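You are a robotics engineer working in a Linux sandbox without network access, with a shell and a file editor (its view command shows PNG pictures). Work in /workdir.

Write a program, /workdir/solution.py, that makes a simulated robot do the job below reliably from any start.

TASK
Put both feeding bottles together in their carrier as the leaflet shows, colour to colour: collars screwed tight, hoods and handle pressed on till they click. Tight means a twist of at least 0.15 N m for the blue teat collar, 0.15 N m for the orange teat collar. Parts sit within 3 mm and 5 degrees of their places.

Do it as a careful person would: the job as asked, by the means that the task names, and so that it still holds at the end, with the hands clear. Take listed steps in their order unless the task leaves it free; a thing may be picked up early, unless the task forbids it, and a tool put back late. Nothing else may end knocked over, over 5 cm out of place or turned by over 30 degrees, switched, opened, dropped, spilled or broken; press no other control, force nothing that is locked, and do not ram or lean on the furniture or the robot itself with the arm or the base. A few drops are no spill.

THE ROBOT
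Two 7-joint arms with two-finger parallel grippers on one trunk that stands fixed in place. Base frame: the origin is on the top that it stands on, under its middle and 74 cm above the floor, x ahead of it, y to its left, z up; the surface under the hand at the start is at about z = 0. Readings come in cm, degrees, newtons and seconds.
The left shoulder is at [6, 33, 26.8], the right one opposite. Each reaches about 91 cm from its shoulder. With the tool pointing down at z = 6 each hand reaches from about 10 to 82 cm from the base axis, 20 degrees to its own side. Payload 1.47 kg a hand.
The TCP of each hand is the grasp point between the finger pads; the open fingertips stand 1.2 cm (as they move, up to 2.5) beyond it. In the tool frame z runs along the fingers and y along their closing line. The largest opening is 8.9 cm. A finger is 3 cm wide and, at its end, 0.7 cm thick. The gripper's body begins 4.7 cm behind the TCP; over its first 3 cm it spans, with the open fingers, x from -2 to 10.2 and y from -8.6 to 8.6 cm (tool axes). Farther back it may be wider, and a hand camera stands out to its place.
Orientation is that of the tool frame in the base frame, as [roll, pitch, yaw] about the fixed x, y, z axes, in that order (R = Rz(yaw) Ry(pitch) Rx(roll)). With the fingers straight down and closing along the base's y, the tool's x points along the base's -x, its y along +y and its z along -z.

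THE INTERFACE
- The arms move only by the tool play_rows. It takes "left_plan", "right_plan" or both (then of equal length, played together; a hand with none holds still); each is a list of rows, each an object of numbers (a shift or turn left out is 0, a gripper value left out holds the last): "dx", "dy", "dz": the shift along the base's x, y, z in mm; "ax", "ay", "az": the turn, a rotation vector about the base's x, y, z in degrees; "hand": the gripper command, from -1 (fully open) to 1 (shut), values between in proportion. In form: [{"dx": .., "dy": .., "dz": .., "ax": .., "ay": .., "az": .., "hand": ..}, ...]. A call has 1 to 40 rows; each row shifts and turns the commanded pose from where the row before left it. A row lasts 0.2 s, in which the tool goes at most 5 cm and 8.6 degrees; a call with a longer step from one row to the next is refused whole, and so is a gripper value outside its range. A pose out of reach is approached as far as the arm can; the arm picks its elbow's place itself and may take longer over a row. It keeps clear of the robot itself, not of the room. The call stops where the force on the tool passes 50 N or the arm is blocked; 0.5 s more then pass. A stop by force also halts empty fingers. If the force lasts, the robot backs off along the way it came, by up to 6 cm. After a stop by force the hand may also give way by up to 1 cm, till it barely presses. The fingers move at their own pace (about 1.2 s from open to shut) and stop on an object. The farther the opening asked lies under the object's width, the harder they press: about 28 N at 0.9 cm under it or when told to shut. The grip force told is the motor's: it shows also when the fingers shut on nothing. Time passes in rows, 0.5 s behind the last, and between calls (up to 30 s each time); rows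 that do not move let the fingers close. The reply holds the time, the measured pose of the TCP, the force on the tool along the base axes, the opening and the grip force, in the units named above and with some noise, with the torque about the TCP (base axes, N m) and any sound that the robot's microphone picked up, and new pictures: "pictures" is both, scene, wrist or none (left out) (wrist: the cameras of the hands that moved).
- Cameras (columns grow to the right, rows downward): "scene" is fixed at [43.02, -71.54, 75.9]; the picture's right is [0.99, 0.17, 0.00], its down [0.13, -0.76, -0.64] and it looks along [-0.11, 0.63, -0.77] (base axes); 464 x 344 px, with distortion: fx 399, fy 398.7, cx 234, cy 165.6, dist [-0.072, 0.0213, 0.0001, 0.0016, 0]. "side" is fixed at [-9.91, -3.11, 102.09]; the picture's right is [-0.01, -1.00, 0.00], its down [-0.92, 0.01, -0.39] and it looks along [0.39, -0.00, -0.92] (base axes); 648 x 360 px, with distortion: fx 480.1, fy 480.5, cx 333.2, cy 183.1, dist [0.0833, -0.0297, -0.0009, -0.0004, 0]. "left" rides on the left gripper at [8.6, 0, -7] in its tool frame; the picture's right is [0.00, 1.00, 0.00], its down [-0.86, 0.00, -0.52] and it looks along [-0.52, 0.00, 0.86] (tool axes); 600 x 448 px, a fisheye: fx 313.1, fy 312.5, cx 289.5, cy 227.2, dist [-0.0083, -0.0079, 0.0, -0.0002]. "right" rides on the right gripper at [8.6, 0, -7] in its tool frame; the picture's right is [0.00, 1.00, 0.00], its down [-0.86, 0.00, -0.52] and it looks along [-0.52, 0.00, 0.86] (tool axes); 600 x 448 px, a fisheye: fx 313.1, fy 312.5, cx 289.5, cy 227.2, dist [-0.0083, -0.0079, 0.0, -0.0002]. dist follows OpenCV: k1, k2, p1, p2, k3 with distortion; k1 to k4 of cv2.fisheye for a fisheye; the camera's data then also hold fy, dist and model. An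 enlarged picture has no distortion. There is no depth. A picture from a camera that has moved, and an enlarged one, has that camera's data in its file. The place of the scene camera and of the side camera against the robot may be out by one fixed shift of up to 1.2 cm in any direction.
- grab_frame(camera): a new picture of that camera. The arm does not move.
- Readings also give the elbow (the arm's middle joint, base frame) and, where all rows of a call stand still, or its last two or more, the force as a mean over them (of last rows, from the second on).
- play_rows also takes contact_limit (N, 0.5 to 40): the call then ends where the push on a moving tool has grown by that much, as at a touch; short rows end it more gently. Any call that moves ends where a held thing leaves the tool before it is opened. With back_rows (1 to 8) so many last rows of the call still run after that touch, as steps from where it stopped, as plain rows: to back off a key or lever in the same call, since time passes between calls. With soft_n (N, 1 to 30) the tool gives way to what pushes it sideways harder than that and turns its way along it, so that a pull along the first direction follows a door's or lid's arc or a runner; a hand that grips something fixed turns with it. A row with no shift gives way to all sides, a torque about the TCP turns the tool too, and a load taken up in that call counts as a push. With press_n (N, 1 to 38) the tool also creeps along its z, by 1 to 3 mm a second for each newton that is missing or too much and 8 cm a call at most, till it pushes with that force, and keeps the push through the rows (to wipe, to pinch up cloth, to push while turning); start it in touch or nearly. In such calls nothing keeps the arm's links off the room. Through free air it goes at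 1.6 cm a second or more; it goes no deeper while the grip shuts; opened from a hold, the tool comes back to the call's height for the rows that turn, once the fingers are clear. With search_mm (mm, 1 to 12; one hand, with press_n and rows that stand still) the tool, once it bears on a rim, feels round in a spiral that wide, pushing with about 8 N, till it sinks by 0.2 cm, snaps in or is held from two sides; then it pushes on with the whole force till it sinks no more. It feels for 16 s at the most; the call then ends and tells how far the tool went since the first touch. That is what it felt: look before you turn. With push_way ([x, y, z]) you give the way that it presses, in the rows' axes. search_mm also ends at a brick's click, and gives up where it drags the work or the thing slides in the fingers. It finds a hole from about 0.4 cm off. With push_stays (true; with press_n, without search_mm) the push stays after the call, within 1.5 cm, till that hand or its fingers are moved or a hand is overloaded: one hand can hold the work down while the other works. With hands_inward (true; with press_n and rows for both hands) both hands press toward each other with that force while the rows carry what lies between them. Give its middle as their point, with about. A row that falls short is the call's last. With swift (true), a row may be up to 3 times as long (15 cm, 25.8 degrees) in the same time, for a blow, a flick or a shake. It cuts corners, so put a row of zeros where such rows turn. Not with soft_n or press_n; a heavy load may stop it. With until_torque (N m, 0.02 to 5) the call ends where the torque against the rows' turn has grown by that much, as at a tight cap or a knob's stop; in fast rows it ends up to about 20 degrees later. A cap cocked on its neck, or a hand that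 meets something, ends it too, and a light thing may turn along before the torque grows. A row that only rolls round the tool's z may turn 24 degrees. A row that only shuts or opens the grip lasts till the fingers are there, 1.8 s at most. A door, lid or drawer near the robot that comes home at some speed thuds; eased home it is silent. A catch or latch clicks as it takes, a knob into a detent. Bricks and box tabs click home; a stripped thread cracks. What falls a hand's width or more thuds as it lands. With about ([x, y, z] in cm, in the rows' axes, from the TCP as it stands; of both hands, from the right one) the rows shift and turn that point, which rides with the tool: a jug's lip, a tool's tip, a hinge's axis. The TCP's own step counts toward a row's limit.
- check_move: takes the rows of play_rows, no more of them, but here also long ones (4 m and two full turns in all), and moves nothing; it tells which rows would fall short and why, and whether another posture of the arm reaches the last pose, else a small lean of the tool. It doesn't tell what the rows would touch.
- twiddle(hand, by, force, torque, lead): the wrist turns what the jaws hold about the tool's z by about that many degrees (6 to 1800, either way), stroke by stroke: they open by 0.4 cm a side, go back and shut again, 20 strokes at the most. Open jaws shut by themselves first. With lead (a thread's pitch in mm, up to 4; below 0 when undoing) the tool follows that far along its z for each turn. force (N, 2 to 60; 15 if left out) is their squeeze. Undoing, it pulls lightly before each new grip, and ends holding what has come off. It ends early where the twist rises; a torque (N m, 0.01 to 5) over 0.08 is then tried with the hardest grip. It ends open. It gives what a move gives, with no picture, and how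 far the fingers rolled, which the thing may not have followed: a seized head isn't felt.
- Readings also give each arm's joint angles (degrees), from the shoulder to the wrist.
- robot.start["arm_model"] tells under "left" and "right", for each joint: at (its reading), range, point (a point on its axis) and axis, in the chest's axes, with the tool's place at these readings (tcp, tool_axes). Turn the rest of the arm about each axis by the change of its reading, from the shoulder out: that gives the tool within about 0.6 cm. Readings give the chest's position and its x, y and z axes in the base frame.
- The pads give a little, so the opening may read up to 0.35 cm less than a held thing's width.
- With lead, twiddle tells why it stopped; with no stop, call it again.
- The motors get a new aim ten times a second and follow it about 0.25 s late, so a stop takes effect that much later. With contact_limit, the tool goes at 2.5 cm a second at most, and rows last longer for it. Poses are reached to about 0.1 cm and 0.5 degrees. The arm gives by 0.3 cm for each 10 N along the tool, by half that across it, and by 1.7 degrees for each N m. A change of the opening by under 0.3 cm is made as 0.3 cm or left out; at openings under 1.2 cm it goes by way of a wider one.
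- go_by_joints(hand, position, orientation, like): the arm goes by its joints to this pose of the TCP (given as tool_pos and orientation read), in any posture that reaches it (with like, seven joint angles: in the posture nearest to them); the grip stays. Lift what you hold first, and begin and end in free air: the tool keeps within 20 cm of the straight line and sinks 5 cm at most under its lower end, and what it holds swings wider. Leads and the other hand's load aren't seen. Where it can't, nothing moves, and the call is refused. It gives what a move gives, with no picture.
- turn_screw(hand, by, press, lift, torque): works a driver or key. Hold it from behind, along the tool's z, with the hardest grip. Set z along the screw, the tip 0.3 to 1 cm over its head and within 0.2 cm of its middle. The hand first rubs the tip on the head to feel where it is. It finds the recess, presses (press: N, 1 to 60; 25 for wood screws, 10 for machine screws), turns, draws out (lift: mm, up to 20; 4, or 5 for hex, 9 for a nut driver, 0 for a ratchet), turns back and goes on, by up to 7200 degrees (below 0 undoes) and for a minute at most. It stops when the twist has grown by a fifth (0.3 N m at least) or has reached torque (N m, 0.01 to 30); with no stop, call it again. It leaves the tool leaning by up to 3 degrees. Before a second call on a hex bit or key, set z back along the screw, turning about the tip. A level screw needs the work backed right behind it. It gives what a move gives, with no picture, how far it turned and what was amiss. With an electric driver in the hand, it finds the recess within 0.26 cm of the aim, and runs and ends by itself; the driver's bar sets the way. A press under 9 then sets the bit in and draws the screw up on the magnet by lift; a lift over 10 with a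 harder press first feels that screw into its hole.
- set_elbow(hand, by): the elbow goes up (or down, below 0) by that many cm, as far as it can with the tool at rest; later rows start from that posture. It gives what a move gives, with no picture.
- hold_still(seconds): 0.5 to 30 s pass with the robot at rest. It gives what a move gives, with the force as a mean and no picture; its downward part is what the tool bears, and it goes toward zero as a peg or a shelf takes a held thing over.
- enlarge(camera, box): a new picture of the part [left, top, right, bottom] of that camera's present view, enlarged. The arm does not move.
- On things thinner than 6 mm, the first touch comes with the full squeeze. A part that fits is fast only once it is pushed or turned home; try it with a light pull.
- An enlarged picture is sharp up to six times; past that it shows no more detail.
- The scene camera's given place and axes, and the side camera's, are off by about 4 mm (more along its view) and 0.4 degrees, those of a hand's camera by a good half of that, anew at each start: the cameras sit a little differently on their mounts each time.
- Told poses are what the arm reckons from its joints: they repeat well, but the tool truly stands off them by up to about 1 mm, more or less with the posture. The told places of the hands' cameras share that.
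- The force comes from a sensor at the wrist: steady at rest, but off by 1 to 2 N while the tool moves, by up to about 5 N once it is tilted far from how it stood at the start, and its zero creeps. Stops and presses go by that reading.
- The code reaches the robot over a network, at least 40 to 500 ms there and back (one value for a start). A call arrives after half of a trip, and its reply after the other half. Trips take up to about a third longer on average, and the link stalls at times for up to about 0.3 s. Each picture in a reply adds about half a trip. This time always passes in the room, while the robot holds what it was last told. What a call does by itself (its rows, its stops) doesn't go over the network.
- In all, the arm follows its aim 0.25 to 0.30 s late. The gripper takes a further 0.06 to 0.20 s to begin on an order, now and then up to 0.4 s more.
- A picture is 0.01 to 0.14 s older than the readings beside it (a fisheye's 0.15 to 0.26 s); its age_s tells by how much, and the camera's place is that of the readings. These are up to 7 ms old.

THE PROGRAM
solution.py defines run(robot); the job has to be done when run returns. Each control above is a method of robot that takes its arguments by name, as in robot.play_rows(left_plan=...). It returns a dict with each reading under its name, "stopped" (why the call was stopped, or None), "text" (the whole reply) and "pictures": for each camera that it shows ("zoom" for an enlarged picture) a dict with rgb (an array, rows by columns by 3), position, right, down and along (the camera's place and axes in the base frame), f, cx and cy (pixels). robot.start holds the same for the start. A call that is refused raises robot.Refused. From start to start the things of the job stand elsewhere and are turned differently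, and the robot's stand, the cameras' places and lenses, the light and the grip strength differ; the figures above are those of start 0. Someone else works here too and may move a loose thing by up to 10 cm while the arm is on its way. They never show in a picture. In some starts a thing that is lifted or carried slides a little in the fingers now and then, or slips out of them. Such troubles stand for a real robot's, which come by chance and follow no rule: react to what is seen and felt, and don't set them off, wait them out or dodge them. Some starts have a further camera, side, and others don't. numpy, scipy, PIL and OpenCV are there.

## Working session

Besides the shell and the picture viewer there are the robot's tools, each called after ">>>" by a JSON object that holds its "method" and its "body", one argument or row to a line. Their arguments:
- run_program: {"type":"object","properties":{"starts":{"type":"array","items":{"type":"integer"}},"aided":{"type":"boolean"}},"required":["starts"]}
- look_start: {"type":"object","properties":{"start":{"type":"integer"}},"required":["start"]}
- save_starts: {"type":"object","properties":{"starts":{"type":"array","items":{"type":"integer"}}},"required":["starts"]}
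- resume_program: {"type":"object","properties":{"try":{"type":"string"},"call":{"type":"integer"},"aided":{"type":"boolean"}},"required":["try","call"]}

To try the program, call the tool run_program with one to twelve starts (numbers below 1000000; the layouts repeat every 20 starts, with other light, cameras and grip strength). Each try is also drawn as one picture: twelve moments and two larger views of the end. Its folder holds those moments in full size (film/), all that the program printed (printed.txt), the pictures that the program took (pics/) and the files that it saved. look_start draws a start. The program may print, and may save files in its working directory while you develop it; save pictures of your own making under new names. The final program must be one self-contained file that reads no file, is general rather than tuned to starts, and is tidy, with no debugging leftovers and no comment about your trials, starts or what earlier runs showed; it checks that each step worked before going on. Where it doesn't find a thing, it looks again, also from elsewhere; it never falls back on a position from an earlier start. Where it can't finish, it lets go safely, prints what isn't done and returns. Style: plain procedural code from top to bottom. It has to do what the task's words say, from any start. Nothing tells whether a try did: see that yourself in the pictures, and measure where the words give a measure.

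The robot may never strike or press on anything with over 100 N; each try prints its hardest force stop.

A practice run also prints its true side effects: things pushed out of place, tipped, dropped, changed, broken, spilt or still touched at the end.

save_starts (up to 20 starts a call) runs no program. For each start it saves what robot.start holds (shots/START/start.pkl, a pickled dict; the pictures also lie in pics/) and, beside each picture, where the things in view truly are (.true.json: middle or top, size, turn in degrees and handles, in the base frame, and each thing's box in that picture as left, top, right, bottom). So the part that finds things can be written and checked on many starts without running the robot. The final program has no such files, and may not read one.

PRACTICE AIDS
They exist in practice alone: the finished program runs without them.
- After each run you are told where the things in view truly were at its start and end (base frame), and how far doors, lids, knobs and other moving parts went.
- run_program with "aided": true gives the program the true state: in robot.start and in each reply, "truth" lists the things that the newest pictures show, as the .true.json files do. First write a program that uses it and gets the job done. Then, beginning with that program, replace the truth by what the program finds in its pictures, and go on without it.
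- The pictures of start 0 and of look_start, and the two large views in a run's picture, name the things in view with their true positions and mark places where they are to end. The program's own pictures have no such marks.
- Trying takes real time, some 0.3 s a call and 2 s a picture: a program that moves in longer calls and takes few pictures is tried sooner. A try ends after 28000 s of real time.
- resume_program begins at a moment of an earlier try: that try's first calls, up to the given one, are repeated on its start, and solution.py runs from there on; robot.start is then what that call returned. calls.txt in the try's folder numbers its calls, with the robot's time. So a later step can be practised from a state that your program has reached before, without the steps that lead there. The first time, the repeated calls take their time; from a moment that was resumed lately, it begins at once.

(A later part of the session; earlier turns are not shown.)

View /workdir/tmp/m.png

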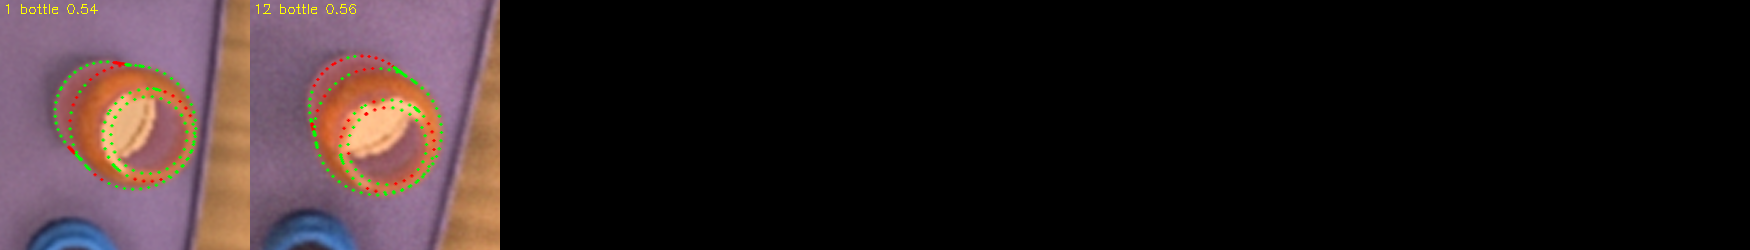

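```bash
cd /workdir && ls && wc -l src/*.py dev/*.py && cat src/a_head.py src/b_see.py
```

```text
dev
pics
runs
shots
solution.py
src
start0
tmp
   64 src/a_head.py
  326 src/b_see.py
  129 src/c_spot.py
  227 src/d_arm.py
  153 src/e_find.py
  426 src/f_work.py
   71 dev/base.py
   27 dev/kin.py
   20 dev/meas.py
   10 dev/mont.py
    6 dev/pm.py
   62 dev/probe.py
   68 dev/shapefit.py
   13 dev/t1.py
   26 dev/t2.py
   10 dev/t3.py
   30 dev/t4.py
   35 dev/t5.py
   33 dev/t6.py
   29 dev/t7.py
    9 dev/t8.py
   64 dev/vis.py
 1838 total
"""Assemble two feeding bottles in their carrier, in the order of the leaflet.

Lengths are in cm and angles in degrees. A pose is a pair (position, rotation matrix) in the base
frame; a part's pose has its origin in the middle of its foot and its z along its axis. A hand's
azimuth is the side that its camera is on, and its lean the tilt about its closing line.
"""
from types import SimpleNamespace

import cv2
import numpy as np
from scipy.spatial.transform import Rotation

UP = np.array([0.0, 0.0, 1.0])
EYE = np.eye(3)
HOME = (np.zeros(3), EYE)
SIDES = {"left": 1, "right": -1}
OTHER = {"left": "right", "right": "left"}
FULL_OPENING = 8.88

# Outlines (radius, height) of the round parts, going up on the outside and down on the inside.
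# A third number marks a corner that shows as a line in a picture.
OUTLINES = {
    "bottle": [(0, 0), (2.25, 0), (2.57, 0.4), (2.57, 6.75), (2.6, 6.76), (2.6, 7.85), (2.53, 7.9), (2.3, 8.65),
               (1.8, 9.15), (1.8, 10.6, 1), (1.5, 10.6, 1), (1.5, 9.2), (0, 9.2)],
    "vent": [(0, 0), (0.45, 0), (0.6, 0.3), (0.6, 5.2), (1.05, 5.2), (1.43, 5.7), (1.43, 6.2), (1.8, 6.2, 1),
             (1.8, 6.4, 1), (0.9, 6.4), (0.9, 7.5), (0.7, 7.8, 1), (0, 7.8)],
    "teat": [(0, 1.7), (1.0, 1.7), (1.0, 0, 1), (1.78, 0, 1), (1.78, 0.3, 1), (1.32, 0.3), (1.32, 1.7), (1.15, 2.25),
             (0.68, 2.75), (0.52, 3.2), (0.59, 3.7), (0.45, 4.05), (0, 4.1)],
    "collar": [(1.41, 1.9), (1.9, 1.9), (1.9, 0, 1), (2.37, 0, 1), (2.37, 1.8, 1), (1.95, 1.8), (1.95, 2.25),
               (1.78, 2.4), (1.41, 2.4, 1), (1.41, 1.9)],
    "hood": [(0, 0), (2.25, 0), (2.25, 2.9), (2.05, 4.1), (1.4, 4.62), (0, 4.7)],
    "handle": [(0, 0), (0.45, 0), (0.6, 0.3), (0.6, 1.6), (0.8, 1.6), (0.8, 15.5), (1.7, 16.3), (1.7, 17.9),
               (1.3, 18.2), (0, 18.2)],
    "socket": [(3.1, 0.5), (3.1, 3.4, 1), (2.85, 3.4), (2.65, 3.2, 1), (2.65, 0.5)],
    "boss": [(1.2, 0.5), (1.2, 3.0, 1), (0.8, 3.0), (0.6, 2.82, 1), (0.6, 0.5)],
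    "sleeve": [(0, 0), (1.05, 0), (1.05, 5.5), (0, 5.5)],
    "stand": [(0, 0), (1.2, 0), (1.2, 1.8), (0, 1.8)],
}
SOCKET_OFFSET = 5.6
PLATE_RADIUS = 3.79
PLATE_TOP = 0.45
TRAY_TOP = 0.4

# Parts that stand in a holder on their tray: the holder, and the height of their foot in it.
HOLDERS = {"vent": ("sleeve", 0.7), "handle": ("stand", 0.6)}
# The angle between a part's axis and the vertical when it lies on its side.
LYING = {"bottle": 90, "vent": 79, "teat": 109, "collar": 90, "hood": 90, "handle": 86}
# The height of a part's foot in the finished set.
SEATS = {"bottle": 0.5, "vent": 4.9, "teat": 11.3, "collar": 9.9, "hood": 11.7, "handle": 0.5}
# How a part is taken: the height of the grip on its axis, its width there, how far the fingers
# reach below that height, and how much they squeeze.
GRIPS = {"bottle": (7.0, 5.2, 1.4, 0.9), "vent": (7.2, 1.8, 0.6, 0.9), "teat": (1.1, 2.64, 0.6, 0.5),
         "collar": (1.0, 4.75, 0.6, 0.9), "hood": (2.4, 4.5, 0.9, 0.45), "handle": (17.2, 3.4, 0.7, 0.9)}
# For a part's foot on its way in: the top of what it goes over or into, the height at which it
# first comes to rest, and the height under which it counts as entered.
ENTRIES = {"bottle": (3.4, 0.5, 1.0), "vent": (11.1, 4.9, 5.3), "teat": (12.7, 11.3, 11.7),
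           "collar": (15.4, 10.5, 11.1), "hood": (15.4, 11.7, 12.35), "handle": (3.0, 0.5, 2.0)}
TIGHT_TORQUE = 0.4
# The robot's own mast and arm bases, as posts (x, y, top, radius).
ROBOT_POSTS = [(2, 0, 14, 6.5), (-2, 0, 90, 4), (6, 33, 32, 5.5), (6, -33, 32, 5.5)]


class Unfinished(Exception):
    """A step could not be done."""


# ---------------------------------------------------------------- geometry

def unit(v):
    return v / (np.linalg.norm(v, axis=-1, keepdims=True) + 1e-12)


def wrap(degrees):
    return (degrees + 180) % 360 - 180


def heading(v):
    return np.degrees(np.arctan2(v[..., 1], v[..., 0]))


def turn(axis, degrees):
    return Rotation.from_rotvec(unit(np.asarray(axis, float)) * degrees, degrees=True).as_matrix()


def frame_along(axis):
    """The least rotation that takes the vertical to this axis."""
    swing = np.cross(UP, axis)
    return turn(swing if swing.any() else EYE[0], np.degrees(np.arctan2(np.linalg.norm(swing), axis[2])))


def lean_of(pose):
    return float(np.degrees(np.arccos(np.clip(pose[1][2, 2], -1, 1))))


def upright(x, y, z):
    return np.array([x, y, z], float), EYE


def compose(a, b):
    return a[0] + a[1] @ b[0], a[1] @ b[1]


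def inverse(a):
    return -a[1].T @ a[0], a[1].T


def on_axis(pose, height):
    return pose[0] + pose[1][:, 2] * height


def make_shape(outline):
    corners = np.array([c[:2] for c in outline], float)
    radius, height = corners.max(axis=0)
    solid = np.zeros((int(height * 50) + 3, int(radius * 50) + 8), np.uint8)
    cv2.fillPoly(solid, [np.round(corners * 50 + (0, 1)).astype(np.int32)], 1)
    return {"corners": corners, "sharp": [len(c) > 2 for c in outline], "radius": radius, "height": height,
            "solid": cv2.erode(solid, np.ones((3, 3), np.uint8)) > 0}


SHAPES = {name: make_shape(outline) for name, outline in OUTLINES.items()}


def model_of(kind):
    """The bodies that a thing is made of, as (kind, pose in the thing's frame)."""
    if kind != "carrier":
        return [(kind, HOME)]
    return [("plate", HOME), ("boss", HOME)] + [("socket", upright(s * SOCKET_OFFSET, 0, 0)) for s in (-1, 1)]


def bodies_at(model, pose):
    return [(kind, compose(pose, place)) for kind, place in model]


def finger_reach(width):
    """How far the fingertips stand beyond the TCP at this opening."""
    return float(np.sqrt(5.5 ** 2 - ((width - 1.8) / 2) ** 2) - 3.0)


# ---------------------------------------------------------------- pictures

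def project(view, points):
    local = (points - view["eye"]) @ view["axes"]
    across = np.hypot(local[..., 0], local[..., 1]) + 1e-9
    angle = np.arctan2(across, local[..., 2])
    k, a2 = view["dist"], angle ** 2
    scale = angle * (1 + a2 * (k[0] + a2 * (k[1] + a2 * (k[2] + a2 * k[3])))) / across
    return local[..., :2] * scale[..., None] * view["focal"] + view["centre"]


def rays_through(view, pixels):
    flat = (pixels - view["centre"]) / view["focal"]
    bent = np.linalg.norm(flat, axis=-1, keepdims=True)
    angle = bent / (1 + view["dist"][0] * bent ** 2 + view["dist"][1] * bent ** 4)
    return np.concatenate([unit(flat) * np.sin(angle), np.cos(angle)], axis=-1) @ view["axes"].T


def sample(image, pixels):
    """Bilinear values of an image at these pixels; zero outside of it."""
    flat = pixels.reshape(-1, 2).astype(np.float32)
    grid = np.pad(flat, ((0, -len(flat) % 512), (0, 0))).reshape(-1, 512, 2)
    values = cv2.remap(image, grid, None, cv2.INTER_LINEAR) if len(flat) else np.zeros((0,) + image.shape[2:])
    return values.reshape((-1,) + image.shape[2:])[:len(flat)].reshape(pixels.shape[:-1] + image.shape[2:])


def table_colour(rgb):
    """The median colour of the wooden top, against which all other colours are judged."""
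    pixels = cv2.GaussianBlur(rgb.astype(np.float32), (0, 0), 1.0).reshape(-1, 3) + 4
    red, blue = np.log(pixels[:, 0] / pixels[:, 1]), np.log(pixels[:, 2] / pixels[:, 1])
    wood = (red > 0.18) & (red < 0.65) & (blue < -0.2) & (blue > -0.8) & (red - blue > 0.55) & (pixels[:, 0] > 35)
    return np.median(pixels[wood] if wood.any() else pixels, axis=0)


def colour_masks(relative):
    soft = cv2.GaussianBlur(relative, (0, 0), 0.9)
    u, v = np.log(soft[..., 0] / soft[..., 1]), np.log(soft[..., 2] / soft[..., 1])
    masks = {
        "white": np.hypot(u + 0.23, v - 0.31) < 0.13,
        "green": (u < -0.38) & (v < -0.07),
        "tan": (u > -0.24) & (u < -0.045) & (np.abs(v) < 0.14),
        "orange": u > 0.1,
        "blue": (v > 0.4) & (u < -0.3) & (v - u > 0.85),
        "tray": (np.hypot(u + 0.63, v - 0.05) < 0.11) | (np.hypot(u + 0.12, v - 0.7) < 0.12),
        "wood": (np.abs(u) < 0.08) & (np.abs(v) < 0.16),
    }
    return {name: (mask & (soft.max(axis=2) > 0.3)).astype(np.float32) for name, mask in masks.items()}


def make_view(picture, reference, mount, tool, width):
    """A hand camera's picture with its corrected place, colour masks and edge maps."""
    axes = np.array([picture["right"], picture["down"], picture["along"]], float).T
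    relative = ((picture["rgb"].astype(np.float32) + 4) / reference).astype(np.float32)
    mix = np.array([[0.35, 0.4, 0.25], [1.2, -1.2, 0], [0, -0.7, 0.7]], np.float32)
    tones = cv2.GaussianBlur(relative @ mix.T, (0, 0), 0.6)
    gx, gy = (cv2.Sobel(tones, -1, *d, scale=0.125) for d in ((1, 0), (0, 1)))
    xx, yy, xy = (cv2.GaussianBlur((a * b).sum(axis=2), (0, 0), 1.0) for a, b in ((gx, gx), (gy, gy), (gx, gy)))
    eye, axes = compose((np.array(picture["position"], float), axes), mount)
    return {"eye": eye, "axes": axes, "dist": picture["dist"],
            "focal": np.array([picture["f"], picture["fy"]]), "centre": np.array([picture["cx"], picture["cy"]]),
            "tones": tones, "grain": np.dstack([xx - yy, 2 * xy]) / (xx + yy + np.float32(0.004))[..., None],
            "masks": colour_masks(relative), "tool": tool, "width": width}


def lathe_edges(kind, pose, eye):
    """Points and tangents of the outline and the sharp corners that a round body turns to the eye."""
    shape = SHAPES[kind]
    corners = shape["corners"]
    local = pose[1].T @ (eye - pose[0])
    distance, bearing = np.hypot(local[0], local[1]) + 1e-6, np.arctan2(local[1], local[0])
    spacing = max(0.12, np.linalg.norm(local - UP * shape["height"] / 2) / 110)
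    runs = np.diff(corners, axis=0)
    normals = unit(np.c_[runs[:, 1], -runs[:, 0]])
    offsets = normals[:, 1] * (local[2] - corners[:-1, 1]) - normals[:, 0] * corners[:-1, 0]
    radii, heights, angles, slopes = [], [], [], []
    for i, run in enumerate(runs):
        if normals[i, 0] * distance > abs(offsets[i]):
            count = int(np.linalg.norm(run) / spacing)
            along = corners[i] + run * (np.arange(count)[:, None] + 0.5) / max(count, 1)
            for side in (-1, 1):
                radii.append(along[:, 0])
                heights.append(along[:, 1])
                angles.append(np.full(count, side * np.arccos(-offsets[i] / (normals[i, 0] * distance))))
                slopes.append(np.tile([run[0], 0, run[1]], (count, 1)))
        if i and runs[i - 1, 0] * run[1] > runs[i - 1, 1] * run[0]:
            around = np.arange(0, 2 * np.pi, spacing / corners[i, 0])
            before, after = (normals[j, 0] * distance * np.cos(around) + offsets[j] > 0 for j in (i - 1, i))
            around = around[(before | after) if shape["sharp"][i] else (before != after)]
            radii.append(np.full(len(around), corners[i, 0]))
            heights.append(np.full(len(around), corners[i, 1]))
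            angles.append(around)
            slopes.append(np.tile([0, 1, 0], (len(around), 1)))
    radii, heights, angles, slopes = (np.concatenate(a) for a in (radii, heights, angles, slopes))
    c, s = np.cos(angles + bearing), np.sin(angles + bearing)
    tangents = np.c_[slopes[:, 0] * c - slopes[:, 1] * s, slopes[:, 0] * s + slopes[:, 1] * c, slopes[:, 2]]
    return pose[0] + np.c_[radii * c, radii * s, heights] @ pose[1].T, unit(tangents) @ pose[1].T


def plate_edges(pose, eye):
    """Points and tangents of the outline of the carrier's foot plate."""
    around = np.linspace(0, 2 * np.pi, 80, endpoint=False) + 0.04
    along = np.linspace(-SOCKET_OFFSET, SOCKET_OFFSET, 36)
    outward = np.r_[np.c_[np.cos(around), np.sin(around)], [(0, 1)] * 36, [(0, -1)] * 36]
    spine = np.r_[np.sign(np.cos(around)) * SOCKET_OFFSET, along, along]
    flat = outward * PLATE_RADIUS + np.c_[spine, 0 * spine]
    facing = np.sum(outward * ((pose[1].T @ (eye - pose[0]))[:2] - flat), axis=1) > 0
    points = np.c_[flat, np.where(facing, 0, PLATE_TOP)]
    return pose[0] + points @ pose[1].T, np.c_[-outward[:, 1], outward[:, 0], 0 * spine] @ pose[1].T


def in_sight(view, points, bodies):
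    """Which points lie in the picture and behind neither these bodies nor the camera's own gripper."""
    pixels = project(view, points)
    seen = np.all((pixels > 5) & (pixels < np.array(view["tones"].shape[1::-1]) - 6), axis=1)
    seen &= np.linalg.norm((pixels - view["centre"]) / view["focal"], axis=1) < 1.0
    rays = unit(view["eye"] - points)
    for kind, pose in bodies:
        shape = SHAPES[kind]
        size = np.hypot(shape["radius"], shape["height"] / 2)
        start, way = (points - pose[0]) @ pose[1], rays @ pose[1]
        nearest = np.sum((UP * shape["height"] / 2 - start) * way, axis=1)
        near = np.linalg.norm(start + way * nearest[:, None] - UP * shape["height"] / 2, axis=1) < size
        steps = nearest[near, None] + np.arange(-size, size, 0.13)
        path = start[near, None] + way[near, None] * steps[..., None]
        row = np.clip(np.round(path[..., 2] * 50 + 1).astype(int), 0, shape["solid"].shape[0] - 1)
        column = np.clip(np.round(np.hypot(path[..., 0], path[..., 1]) * 50).astype(int), 0, shape["solid"].shape[1] - 1)
        seen[near] &= ~np.any(shape["solid"][row, column] & (steps > 0.1), axis=1)
    tool = view["tool"]
    eye, local = tool[1].T @ (view["eye"] - tool[0]), (points - tool[0]) @ tool[1]
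    half, reach = view["width"] / 2, finger_reach(view["width"])
    for x in (1.6, 0.8, 0.0, -0.8, -1.6):
        share = (eye[0] - x) / np.maximum(eye[0] - local[:, 0], 1e-6)
        y, z = np.abs(eye[1] + share * (local[:, 1] - eye[1])), eye[2] + share * (local[:, 2] - eye[2])
        finger = (y > half - 0.03) & (y < half + 1.4) & (z < reach + 0.1)
        links = (z < reach - 3.8) & (y > half - 1.5)
        seen &= ~((share < 1) & (finger | links | (z < -3.6)))
    return seen


def model_edges(view, model, pose, others):
    """The edge points of a model that the camera can see, with their tangents."""
    bodies = bodies_at(model, pose)
    edges = [lathe_edges(k, p, view["eye"]) if k in SHAPES else plate_edges(p, view["eye"]) for k, p in bodies]
    points, tangents = (np.concatenate(a) for a in zip(*edges))
    seen = in_sight(view, points, [body for body in bodies + list(others) if body[0] in SHAPES])
    return points[seen], tangents[seen]


def pixel_normals(view, points, tangents):
    pixels = project(view, points)
    along = unit(project(view, points + 0.01 * tangents) - pixels)
    return pixels, np.c_[-along[:, 1], along[:, 0]]


def measure_edges(view, points, tangents, reach):
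    """For each model point: the pixels to the picture's edge along its normal, whether there is one,
    and how that distance changes as the point moves."""
    pixels, normals = pixel_normals(view, points, tangents)
    steps = np.arange(-reach - 1, reach + 1.01, 0.5)
    line = pixels[:, None] + normals[:, None] * steps[:, None]
    along = np.c_[normals[:, 1], -normals[:, 0]][:, None]
    tones = sum(sample(view["tones"], line + along * s) for s in (-1.2, 0, 1.2)) / 3
    slope = np.linalg.norm(tones[:, 2:] - tones[:, :-2], axis=2)
    before, middle, after = slope[:, :-2], slope[:, 1:-1], slope[:, 2:]
    peaks = (middle >= before) & (middle > after) & (middle > 0.035)
    worth = peaks * middle / (middle + 0.15) * np.exp(-(steps[2:-2] / reach) ** 2)
    best = np.arange(len(points)), worth.argmax(axis=1)
    bend = np.minimum(before[best] - 2 * middle[best] + after[best], -1e-6)
    gaps = steps[2:-2][best[1]] + 0.25 * np.clip((before[best] - after[best]) / bend, -1, 1)
    gains = np.stack([np.sum((project(view, points + 0.01 * d) - pixels) * normals, axis=1) * 100 for d in EYE], axis=1)
    return gaps, worth[best] > 0, gains


def motion_rows(points, gains, pivot, basis):
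    """How the edge distances change with a shift along, and a turn (radians) about, the basis's axes."""
    return np.c_[gains @ basis, np.cross(points - pivot, gains) @ basis]


def moved(pose, step, pivot, basis):
    spin = Rotation.from_rotvec(basis @ step[3:]).as_matrix()
    return pivot + spin @ (pose[0] - pivot) + basis @ step[:3], spin @ pose[1]


def robust_step(rows, gaps, found, spread, so_far, scale):
    """A least squares step that discounts stray edges and is held toward where the fit began."""
    step = np.zeros(len(spread))
    for _ in range(5):
        weighted = rows.T * (found / (1 + ((gaps - rows @ step) / scale) ** 2))
        step = np.linalg.solve(weighted @ rows + np.diag(spread ** -2.0), weighted @ gaps - so_far / spread ** 2)
    return step


def fit_pose(view, model, pose, spread, others=(), basis=EYE, pivot=None, reaches=(4, 3, 2, 2)):
    """Draw a pose onto the picture's edges. spread tells how free its three shifts and turns are.
    Returns the pose and the share of its edge points that lie on an edge."""
    spread = np.maximum(np.r_[spread[:3], np.radians(spread[3:])], 1e-5)
    pivot = pose[0] if pivot is None else pivot
    total, support = np.zeros(6), 0.0
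    for reach in reaches:
        points, tangents = model_edges(view, model, pose, others)
        if len(points) < 15:
            return pose, 0.0
        gaps, found, gains = measure_edges(view, points, tangents, reach)
        rows = motion_rows(points, gains, pivot, basis)
        step = robust_step(rows, gaps, found, spread, total, reach / 3)
        support = float(np.mean(found & (np.abs(gaps - rows @ step) < 1.0)))
        pose, pivot, total = moved(pose, step, pivot, basis), pivot + basis @ step[:3], total + step
    return pose, support


def slide_onto_edges(view, model, pose, shifts, others=()):
    """The pose under that one of the shifts which lays its outline best along the picture's edges."""
    points, tangents = model_edges(view, model, pose, others)
    if len(points) < 15:
        return pose, 0.0
    pick = slice(None, None, len(points) // 120 + 1)
    normals = pixel_normals(view, points[pick], tangents[pick])[1]
    doubled = np.c_[normals[:, 0] ** 2 - normals[:, 1] ** 2, 2 * normals[:, 0] * normals[:, 1]]
    scores = np.sum(sample(view["grain"], project(view, points[pick] + shifts[:, None])) * doubled, axis=2).mean(axis=1)
    return (pose[0] + shifts[scores.argmax()], pose[1]), float(scores.max())


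def shift_grid(reach, spacing, first=EYE[0], second=EYE[1]):
    steps = np.arange(-reach, reach + 1e-6, spacing)
    return (steps[:, None, None] * first + steps[None, :, None] * second).reshape(-1, 3)



def fit_mount(views, carrier):
    """How a hand's camera truly sits on its mount, from several views of the carrier.
    Returns that correction, the carrier's pose and the least share of edges that agree in a view."""
    model, mount, total = model_of("carrier"), HOME, np.zeros(9)
    spread = np.r_[[0.3] * 3, [0.006] * 3, 2, 2, 0.2]
    for _ in range(3):
        rows, gaps, found = [], [], []
        for view in views:
            eye, axes = compose((view["eye"], view["axes"]), mount)
            view = dict(view, eye=eye, axes=axes)
            alone = slide_onto_edges(view, model, carrier, shift_grid(1.2, 0.08))[0]
            alone = fit_pose(view, model, alone, [0.5, 0.5, 0.5, 1, 1, 3])[0]
            points, tangents = model_edges(view, model, alone, [])
            gap, hit, gains = measure_edges(view, points, tangents, 2)
            shared = carrier[0] + (points - alone[0]) @ alone[1] @ carrier[1].T
            rows.append(np.c_[-motion_rows(points, gains, eye, axes),
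                              motion_rows(points, gains, carrier[0], EYE)[:, [0, 1, 5]]])
            gaps.append(gap + np.sum(gains * (points - shared), axis=1))
            found.append(hit)
        step = robust_step(np.vstack(rows), np.concatenate(gaps), np.concatenate(found), spread, total, 0.8)
        mount = compose(mount, (step[:3], Rotation.from_rotvec(step[3:6]).as_matrix()))
        carrier, total = moved(carrier, np.r_[step[6:8], 0, 0, 0, step[8]], carrier[0], EYE), total + step
    agree = [np.sum(f & (np.abs(g - r @ step) < 1.2)) / max(len(f), 100) for r, g, f in zip(rows, gaps, found)]
    return mount, carrier, min(agree)
```

```bash
cd /workdir && cat src/c_spot.py src/d_arm.py
```

```text
# ---------------------------------------------------------------- spotting things anywhere in a picture

def discs_of(kind):
    """Discs (x, z, radius) that together fill a thing's outline."""
    if kind == "carrier":
        return np.array([(x * SOCKET_OFFSET, 0.3, PLATE_RADIUS) for x in (-1, -0.35, 0.35, 1)]
                        + [(x * SOCKET_OFFSET, 3.4, 3.1) for x in (-1, 1)])
    shape = SHAPES[kind]
    filled = shape["solid"] * np.arange(shape["solid"].shape[1]) / 50
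    bands = np.array_split(np.arange(len(filled)), 8)
    return np.array([(0, band.mean() / 50, filled[band].max()) for band in bands])


def middle_of(kind, pose):
    return on_axis(pose, 0 if kind == "carrier" else SHAPES[kind]["height"] / 2)


def stances_of(kind, fallen):
    """The ways a thing can rest, as (rotation, height of its origin over the floor, price of that guess)."""
    if kind == "carrier":
        return [(turn(UP, yaw), 0.0, 0.0) for yaw in range(0, 180, 12)]
    stances = [(EYE, HOLDERS[kind][1] - TRAY_TOP if kind in HOLDERS else 0.0, 0.0)]
    if fallen:
        corners = SHAPES[kind]["corners"]
        for tilt, step in [(LYING[kind], 15)] + [(180, 360)] * (kind != "handle"):
            lowest = np.min(corners @ (-np.sin(np.radians(tilt)), np.cos(np.radians(tilt))))
            stances += [(turn(UP, yaw) @ turn(EYE[1], tilt), -lowest, 0.05) for yaw in range(0, 360, step)]
    return stances


def colour_shares(view, kind, mask, origins, frame, margin=0.7):
    """For guesses of a thing's place: the share of the mask inside its outline, and that just outside."""
    discs = discs_of(kind)
    centres = origins[:, None] + np.c_[discs[:, 0], 0 * discs[:, 0], discs[:, 1]] @ frame.T
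    around = np.radians(np.arange(0, 360, 30))
    ring = np.c_[np.cos(around), np.sin(around), 0 * around]
    inside = centres[:, :, None] + 0.8 * discs[:, 2, None, None] * (ring[::2] @ frame.T)
    sight = unit(centres.mean(axis=1) - view["eye"])
    across = unit(np.cross(sight, view["axes"][:, 1]))
    outward = ring[:, :1] * across[:, None] + ring[:, 1:2] * np.cross(sight, across)[:, None]
    radial = unit(outward - (outward @ frame[:, 2])[..., None] * frame[:, 2])
    rims = centres[:, None] + discs[:, 2, None] * radial[:, :, None]
    farthest = np.sum(unit(rims - view["eye"]) * outward[:, :, None], axis=3).argmax(axis=2)
    outside = np.take_along_axis(rims, farthest[..., None, None], axis=2)[:, :, 0] + margin * outward
    weights = discs[:, 2] / discs[:, 2].sum()
    return sample(mask, project(view, inside)).mean(axis=2) @ weights, sample(mask, project(view, outside)).mean(axis=1)


def floor_under(view, kind, pose):
    """The height of what a thing rests on: a tray or the table, by the colour around it."""
    tray, wood = (colour_shares(view, kind, view["masks"][name], pose[0][None], pose[1])[1][0]
                  for name in ("tray", "wood"))
    return TRAY_TOP if tray > wood and kind != "carrier" else 0.0


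def holder_of(kind, pose):
    """The holder that a part stands in, as a list of bodies."""
    in_holder = kind in HOLDERS and lean_of(pose) < 10 and pose[0][2] < 1.2
    return [(HOLDERS[kind][0], upright(*pose[0][:2], TRAY_TOP))] if in_holder else []


def settle_on_edges(view, kind, pose, reach, others=()):
    """The pose of a resting thing, found within this reach of a guess, and how well its edges agree."""
    model = model_of(kind)
    pose = slide_onto_edges(view, model, pose, shift_grid(reach, 0.1), list(others) + holder_of(kind, pose))[0]
    free_turn = 8 * (kind == "carrier" or 20 < lean_of(pose) < 160)
    return fit_pose(view, model, pose, [0.5, 0.5, 0, 0, 0, free_turn], list(others) + holder_of(kind, pose),
                    pivot=middle_of(kind, pose), reaches=(6, 4, 3, 2, 2) if free_turn else (3, 2, 2))


def likeness(view, kind, colour, pose, support):
    """How much a picture looks like this thing at this pose: about 1 at best."""
    masks = view["masks"]
    inside, outside = (s[0] for s in colour_shares(view, kind, masks[colour], pose[0][None], pose[1]))
    ground = colour_shares(view, kind, np.maximum(masks["tray"], masks["wood"]), pose[0][None], pose[1], 1.2)[1][0]
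    score = 0.55 * (inside - outside) + 0.45 * support - max(0.0, 0.5 - ground)
    middle = middle_of(kind, pose)
    core = sample(masks[colour], project(view, middle + shift_grid(0.3, 0.3))).mean()
    if kind != "collar":
        return score - 0.25 * (1 - core)
    return score - 0.25 * core * (abs(unit(middle - view["eye"]) @ pose[1][:, 2]) > 0.88)


def spot(view, kind, colour, fallen, others=()):
    """The likeliest places of a thing in a picture, as (likeness, pose), the best first."""
    mask = view["masks"][colour]
    stride = int(np.clip((1.1 if kind == "carrier" else 0.55) * view["focal"][0] / view["eye"][2], 3, 16))
    rays = rays_through(view, np.argwhere(mask[::stride, ::stride] > 0)[:, ::-1] * float(stride))
    rays = rays[rays[:, 2] < -0.35]
    discs = discs_of(kind)
    fattest = discs[discs[:, 2].argmax()] * (0, 1, 0)
    guesses = []
    for frame, height, price in stances_of(kind, fallen):
        offset = frame[:, 2] * fattest[1]
        level = height + offset[2] + TRAY_TOP * (kind != "carrier")
        origins = view["eye"] + rays * ((level - view["eye"][2]) / rays[:, 2:]) - offset
        origins = origins[(origins[:, 0] > -5) & (origins[:, 0] < 66) & (np.abs(origins[:, 1]) < 78)]
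        if len(origins):
            inside, outside = colour_shares(view, kind, mask, origins, frame)
            scores = inside - outside - price
            guesses += [(scores[i], (origins[i], frame), height, price) for i in np.argsort(-scores)[:60]]
    found, tried = [], []
    for score, pose, height, price in sorted(guesses, key=lambda guess: -guess[0]):
        middle = on_axis(pose, fattest[1])
        if score < 0.25 or len(tried) > (16 if fallen else 5):
            break
        if any(np.linalg.norm(middle - m) < 2.5 and np.trace(pose[1].T @ f) > 2.7 for m, f in tried):
            continue
        tried.append((middle, pose[1]))
        ray = middle - view["eye"]
        pose = pose[0] + ray * (height + floor_under(view, kind, pose) - pose[0][2]) / ray[2], pose[1]
        pose, support = settle_on_edges(view, kind, pose, 1.0, others)
        found.append((likeness(view, kind, colour, pose, support) - price, pose))
    return sorted(found, key=lambda item: -item[0])


def room_limits(views):
    """Posts that fence in the clear table: the leaning leaflet ahead, and whatever is at the sides."""
    xs, ys = np.arange(8.0, 76), np.arange(-90.0, 91)
    ground = np.stack(np.meshgrid(xs, ys, [0.0], indexing="ij"), axis=-1)[:, :, 0]
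    clear = np.max([sample(view["masks"][name], project(view, ground)) for view in views for name in ("wood", "tray")], 0)
    clear = cv2.morphologyEx((clear > 0.5).astype(np.uint8), cv2.MORPH_OPEN, np.ones((3, 3), np.uint8)) > 0
    ahead = [(max(xs[row].max(), 42), y) for y, row in zip(ys[::3], clear.T[::3]) if row.any() and abs(y) < 55]
    posts = [(x + 2 + depth, y, 2 + 1.4 * depth, 2) for x, y in ahead for depth in range(0, 19, 3)]
    for x, row in zip(xs[:44:4], clear[::4]):
        posts += [(x, max(ys[row].max(initial=0), 60) + 4, 60, 3), (x, min(ys[row].min(initial=0), -60) - 4, 60, 3)]
    return np.array(posts)


# ---------------------------------------------------------------- reach and clearance

def tool_frame(azimuth, lean):
    return Rotation.from_euler("xyz", [180, lean, azimuth], degrees=True).as_matrix()


def shoulder_of(job, hand):
    return np.array(job.start["arm_model"][hand]["point"][0]) + job.start["chest position"]


def arm_chain(job, hand, joints):
    """For each set of joint readings: the TCP, the tool's axes, and the joints' points and axes."""
    model = job.start["arm_model"][hand]
    frames = np.tile(EYE, (len(joints), 1, 1))
    origins = np.tile(job.start["chest position"], (len(joints), 1))
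    points, axes = [], []
    for point, axis, change in zip(np.array(model["point"]), unit(np.array(model["axis"])), (joints - model["at"]).T):
        points.append(origins + frames @ point)
        axes.append(frames @ axis)
        frames = frames @ Rotation.from_rotvec(np.outer(change, axis), degrees=True).as_matrix()
        origins = points[-1] - frames @ point
    return origins + frames @ model["tcp"], frames @ np.array(model["tool_axes"]).T, np.stack(points, 1), np.stack(axes, 1)


def solve_postures(job, hand, positions, frames):
    """For each tool pose: joint readings that reach it with the elbow up, and how awkward they are."""
    side, (low, high) = SIDES[hand], np.array(job.start["arm_model"][hand]["range"]).T
    bearing = heading(positions - 18 * frames[:, :, 2] - shoulder_of(job, hand))
    joints = np.tile([0.0, 0, 0, 130, 0, 60, 0], (len(positions), 1))
    joints[:, 0], joints[:, 6] = -side * bearing, side * wrap(heading(frames[:, :, 1]) + 90 - bearing)
    easy_low, easy_high = np.array([[-90, -55, -60, 40, -105, 22, -145], [110, 80, 60, 165, 105, 130, 145]])
    for stage in range(45):
        tcp, axes, points, pins = arm_chain(job, hand, joints)
        miss = np.c_[positions - tcp, 20 * Rotation.from_matrix(frames @ axes.transpose(0, 2, 1)).as_rotvec()]
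        gains = np.concatenate([np.cross(pins, tcp[:, None] - points), 20 * pins], axis=2)
        ease = np.radians(np.clip(joints, easy_low, easy_high) - joints) * (0.5 if stage < 35 else 0)
        rest = miss - np.einsum("nj,njk->nk", ease, gains)
        step = ease + (gains @ np.linalg.solve(gains.transpose(0, 2, 1) @ gains + np.eye(6), rest[..., None]))[..., 0]
        step *= np.minimum(1, 0.3 / (np.abs(step).max(axis=1, keepdims=True) + 1e-9))
        joints = np.clip(joints + np.degrees(step), low + 2, high - 2)
    strain = np.abs(np.clip(joints, easy_low, easy_high) - joints) / (20, 25, 25, 7, 25, 10, 12)
    return joints, np.sum(strain ** 2, axis=1) + 100 * (np.linalg.norm(miss, axis=1) > 0.15)


def gripper_balls(width):
    """Balls (x, y, z, radius) in the tool frame that fill the gripper with its camera and wrist."""
    half, reach = width / 2, finger_reach(width)
    finger = [(x, half + r, reach - back, r) for x in (-1.1, 0, 1.1) for back, r in ((0.45, 0.45), (1.6, 0.6), (3, 0.7))]
    link = [(0, half + 1.3, reach - 4.6, 1.5), (0, half + 2.9, reach - 6.3, 1.3), (0, 5.4 + half / 2, reach - 7.7, 1.3)]
    body = [(0, 3.2, -7, 2.6), (0, 1.8, -9.5, 3.8), (0, 1.8, -13, 3.8)]
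    middle = [(0, 0, -7, 2.6), (0, 0, -17, 4.2), (0, 0, -21, 4.6), (0, 0, -25, 5.2), (8.7, 0, -7.2, 1.7),
              (10, 0, -8.5, 1.7), (7, 0, -9.8, 1.3), (5, 0, -11, 1.3)]
    one_side = np.array(finger + link + body)
    return np.vstack([one_side, one_side * (1, -1, 1, 1), middle])


def part_balls(kind, pose):
    discs = discs_of(kind)
    return np.c_[pose[0] + np.c_[discs[:, 0], 0 * discs[:, 0], discs[:, 1]] @ pose[1].T, discs[:, 2]]


def balls_at(balls, positions, frames):
    centres = positions[:, None] + np.einsum("nij,bj->nbi", frames, balls[:, :3])
    return np.concatenate([centres, np.broadcast_to(balls[:, 3:], centres.shape[:2] + (1,))], axis=2)


def posts_under(balls):
    """Posts (x, y, top, radius) that stand on the table and hold these balls."""
    return np.c_[balls[:, :2], balls[:, 2] + balls[:, 3], balls[:, 3]]


def posts_of(kind, pose):
    if kind == "carrier":
        return part_balls(kind, pose)
    if lean_of(pose) < 10:
        return np.array([[*pose[0][:2], pose[0][2] + SHAPES[kind]["height"], SHAPES[kind]["radius"]]])
    return posts_under(part_balls(kind, pose))


def obstacles(job, without=()):
    """Everything on the table as posts, save these things and what is held."""
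    things = [t for t in job.things.values() if t.pose is not None and t.grip is None and t.name not in without]
    return np.vstack([job.fixtures] + [posts_of(t.kind, t.pose) for t in things])


def clearance(balls, posts):
    """For each set of balls, the least gap to the posts."""
    beside = np.linalg.norm(balls[:, :, None, :2] - posts[:, :2], axis=3) - posts[:, 3]
    above = balls[:, :, None, 2] - posts[:, 2]
    gaps = np.hypot(np.maximum(beside, 0), np.maximum(above, 0)) + np.minimum(np.maximum(beside, above), 0)
    return (gaps - balls[:, :, None, 3]).min(axis=(1, 2))


def pose_costs(job, hand, tools, width, posts):
    """How bad each of these tool poses is for the arm's joints and for its room, and the joint readings."""
    positions, frames = (np.array(a) for a in zip(*tools))
    joints, strain = solve_postures(job, hand, positions, frames)
    balls = balls_at(gripper_balls(width), positions, frames)
    over_table = np.where(balls[..., 3] > 1, balls[..., 2] - balls[..., 3] - 0.7, 9).min(axis=1)
    room = np.minimum(clearance(balls, posts), over_table)
    return strain + 0.8 * np.maximum(2.5 - room, 0) ** 2 + 30 * (room < 0.3), joints


# ---------------------------------------------------------------- moving

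def tool_pose(job, hand):
    return (np.array(job.reply[hand + "_tool_pos"]),
            Rotation.from_euler("xyz", job.reply[hand + "_orientation"], degrees=True).as_matrix())


def opening(job, hand):
    return job.reply[hand + "_grip_width"]


def held_by(job, hand):
    return next((t for t in job.things.values() if t.grip is not None and t.hand == hand), None)


def play(job, hand, rows, **options):
    """Play rows in as many calls as they need. Returns why they stopped early, or None."""
    for first in range(0, len(rows), 40):
        job.reply = job.robot.play_rows(**{hand + "_plan": rows[first:first + 40]}, **options)
        job.clicks += "click" in job.reply["text"]
        if job.reply["stopped"]:
            return job.reply["stopped"]
    return None


def rows_along(poses):
    rows = []
    for before, after in zip(poses, poses[1:]):
        spin = Rotation.from_matrix(after[1] @ before[1].T).as_rotvec(degrees=True)
        rows.append(dict(zip(("dx", "dy", "dz", "ax", "ay", "az"), np.r_[10 * (after[0] - before[0]), spin].tolist())))
    return rows


def straight_path(start, goal, pace):
    spin = Rotation.from_matrix(goal[1] @ start[1].T).as_rotvec(degrees=True)
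    count = int(max(np.linalg.norm(goal[0] - start[0]) / pace, np.linalg.norm(spin) / 8)) + 1
    return [(start[0] + (goal[0] - start[0]) * s, Rotation.from_rotvec(spin * s, degrees=True).as_matrix() @ start[1])
            for s in np.linspace(0, 1, count + 1)]


def move(job, hand, goal, pace=3.5, **options):
    """Go straight to a pose, by pace cm a row. Returns why the hand stopped early, or None."""
    return play(job, hand, rows_along(straight_path(tool_pose(job, hand), goal, pace)) + [{}], **options)


def shifted(pose, shift):
    return pose[0] + shift, pose[1]


def arrived(job, hand, goal):
    now = tool_pose(job, hand)
    return np.linalg.norm(now[0] - goal[0]) < 0.5 and np.trace(now[1].T @ goal[1]) > 2.997


def grip_row(width):
    return {"hand": float(np.clip(1 - 2 * width / FULL_OPENING, -1, 1))}


def set_opening(job, hand, width):
    play(job, hand, [grip_row(width), {}])


def swing_path(job, hand, start, goal):
    """A path round the arm's shoulder on which the wrist never turns through its stop."""
    shoulder, ends = shoulder_of(job, hand), []
    for pose, near in ((start, SIDES[hand] * job.reply[hand + "_joint angles"][6]), (goal, 0)):
        offset, (twist, lean, azimuth) = pose[0] - shoulder, Rotation.from_matrix(pose[1]).as_euler("xyz", degrees=True)
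        roll = near + wrap(azimuth - heading(offset) - near)
        ends.append(np.array([np.hypot(*offset[:2]), heading(offset), pose[0][2], twist % 360, lean, roll]))
    change = ends[1] - ends[0]
    length = np.linalg.norm([change[0], np.radians(change[1]) * max(ends[0][0], ends[1][0]), change[2]])
    count = int(max(length / 4.5, np.linalg.norm([change[3], change[4], change[1] + change[5]]) / 8.2)) + 1
    return [(np.r_[shoulder[:2] + radius * turn(UP, bearing)[:2, 0], z],
             Rotation.from_euler("xyz", [twist, lean, bearing + roll], degrees=True).as_matrix())
            for radius, bearing, z, twist, lean, roll in np.linspace(ends[0], ends[1], count + 1)]


def safe_height(job, hand, path):
    """The height of the TCP at which the hand and its load pass well over all that stands near a path."""
    load = held_by(job, hand)
    balls = np.vstack([gripper_balls(opening(job, hand))] + ([part_balls(load.kind, load.grip)] if load else []))
    balls = balls_at(balls, np.array([p[0] * (1, 1, 0) for p in path]), np.array([p[1] for p in path])).reshape(-1, 4)
    posts = obstacles(job)
    posts = posts[posts[:, 2] < 30]
    beside = np.linalg.norm(balls[:, None, :2] - posts[:, :2], axis=2) - posts[:, 3] - balls[:, 3:]
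    return np.max(np.where(beside < 5, posts[:, 2], 1) + 2.5 + balls[:, 3:] - balls[:, 2:3])


def travel(job, hand, goal, width=None):
    """Go up, across and down to a pose. Returns whether the hand got there."""
    park(job, OTHER[hand])
    job.parked.discard(hand)
    return cross_over(job, hand, goal, width)


def cross_over(job, hand, goal, width=None):
    start = tool_pose(job, hand)
    height = safe_height(job, hand, swing_path(job, hand, start, goal))
    over_start, over_goal = (shifted(pose, UP * max(0, height - pose[0][2])) for pose in (start, goal))
    across = rows_along(swing_path(job, hand, over_start, over_goal))
    if width is not None:
        across[0].update(grip_row(width))
    rows = rows_along(straight_path(start, over_start, 3.5)) + across + rows_along(straight_path(over_goal, goal, 3.5))
    if play(job, hand, rows + [{}]):
        return False
    return arrived(job, hand, goal)


def park(job, hand):
    """Take a hand out of the other one's way."""
    if hand not in job.parked:
        cross_over(job, hand, (np.array([33, 46 * SIDES[hand], 32.0]), tool_frame(15 * SIDES[hand], 0)))
        job.parked.add(hand)


def look(job, hand):
    """A view from a hand's camera, taken at rest."""
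    play(job, hand, [{}], pictures="wrist")
    picture = job.reply["pictures"][hand]
    if hand not in job.table_colours:
        job.table_colours[hand] = table_colour(picture["rgb"])
    return make_view(picture, job.table_colours[hand], job.mounts[hand], tool_pose(job, hand), opening(job, hand))
```

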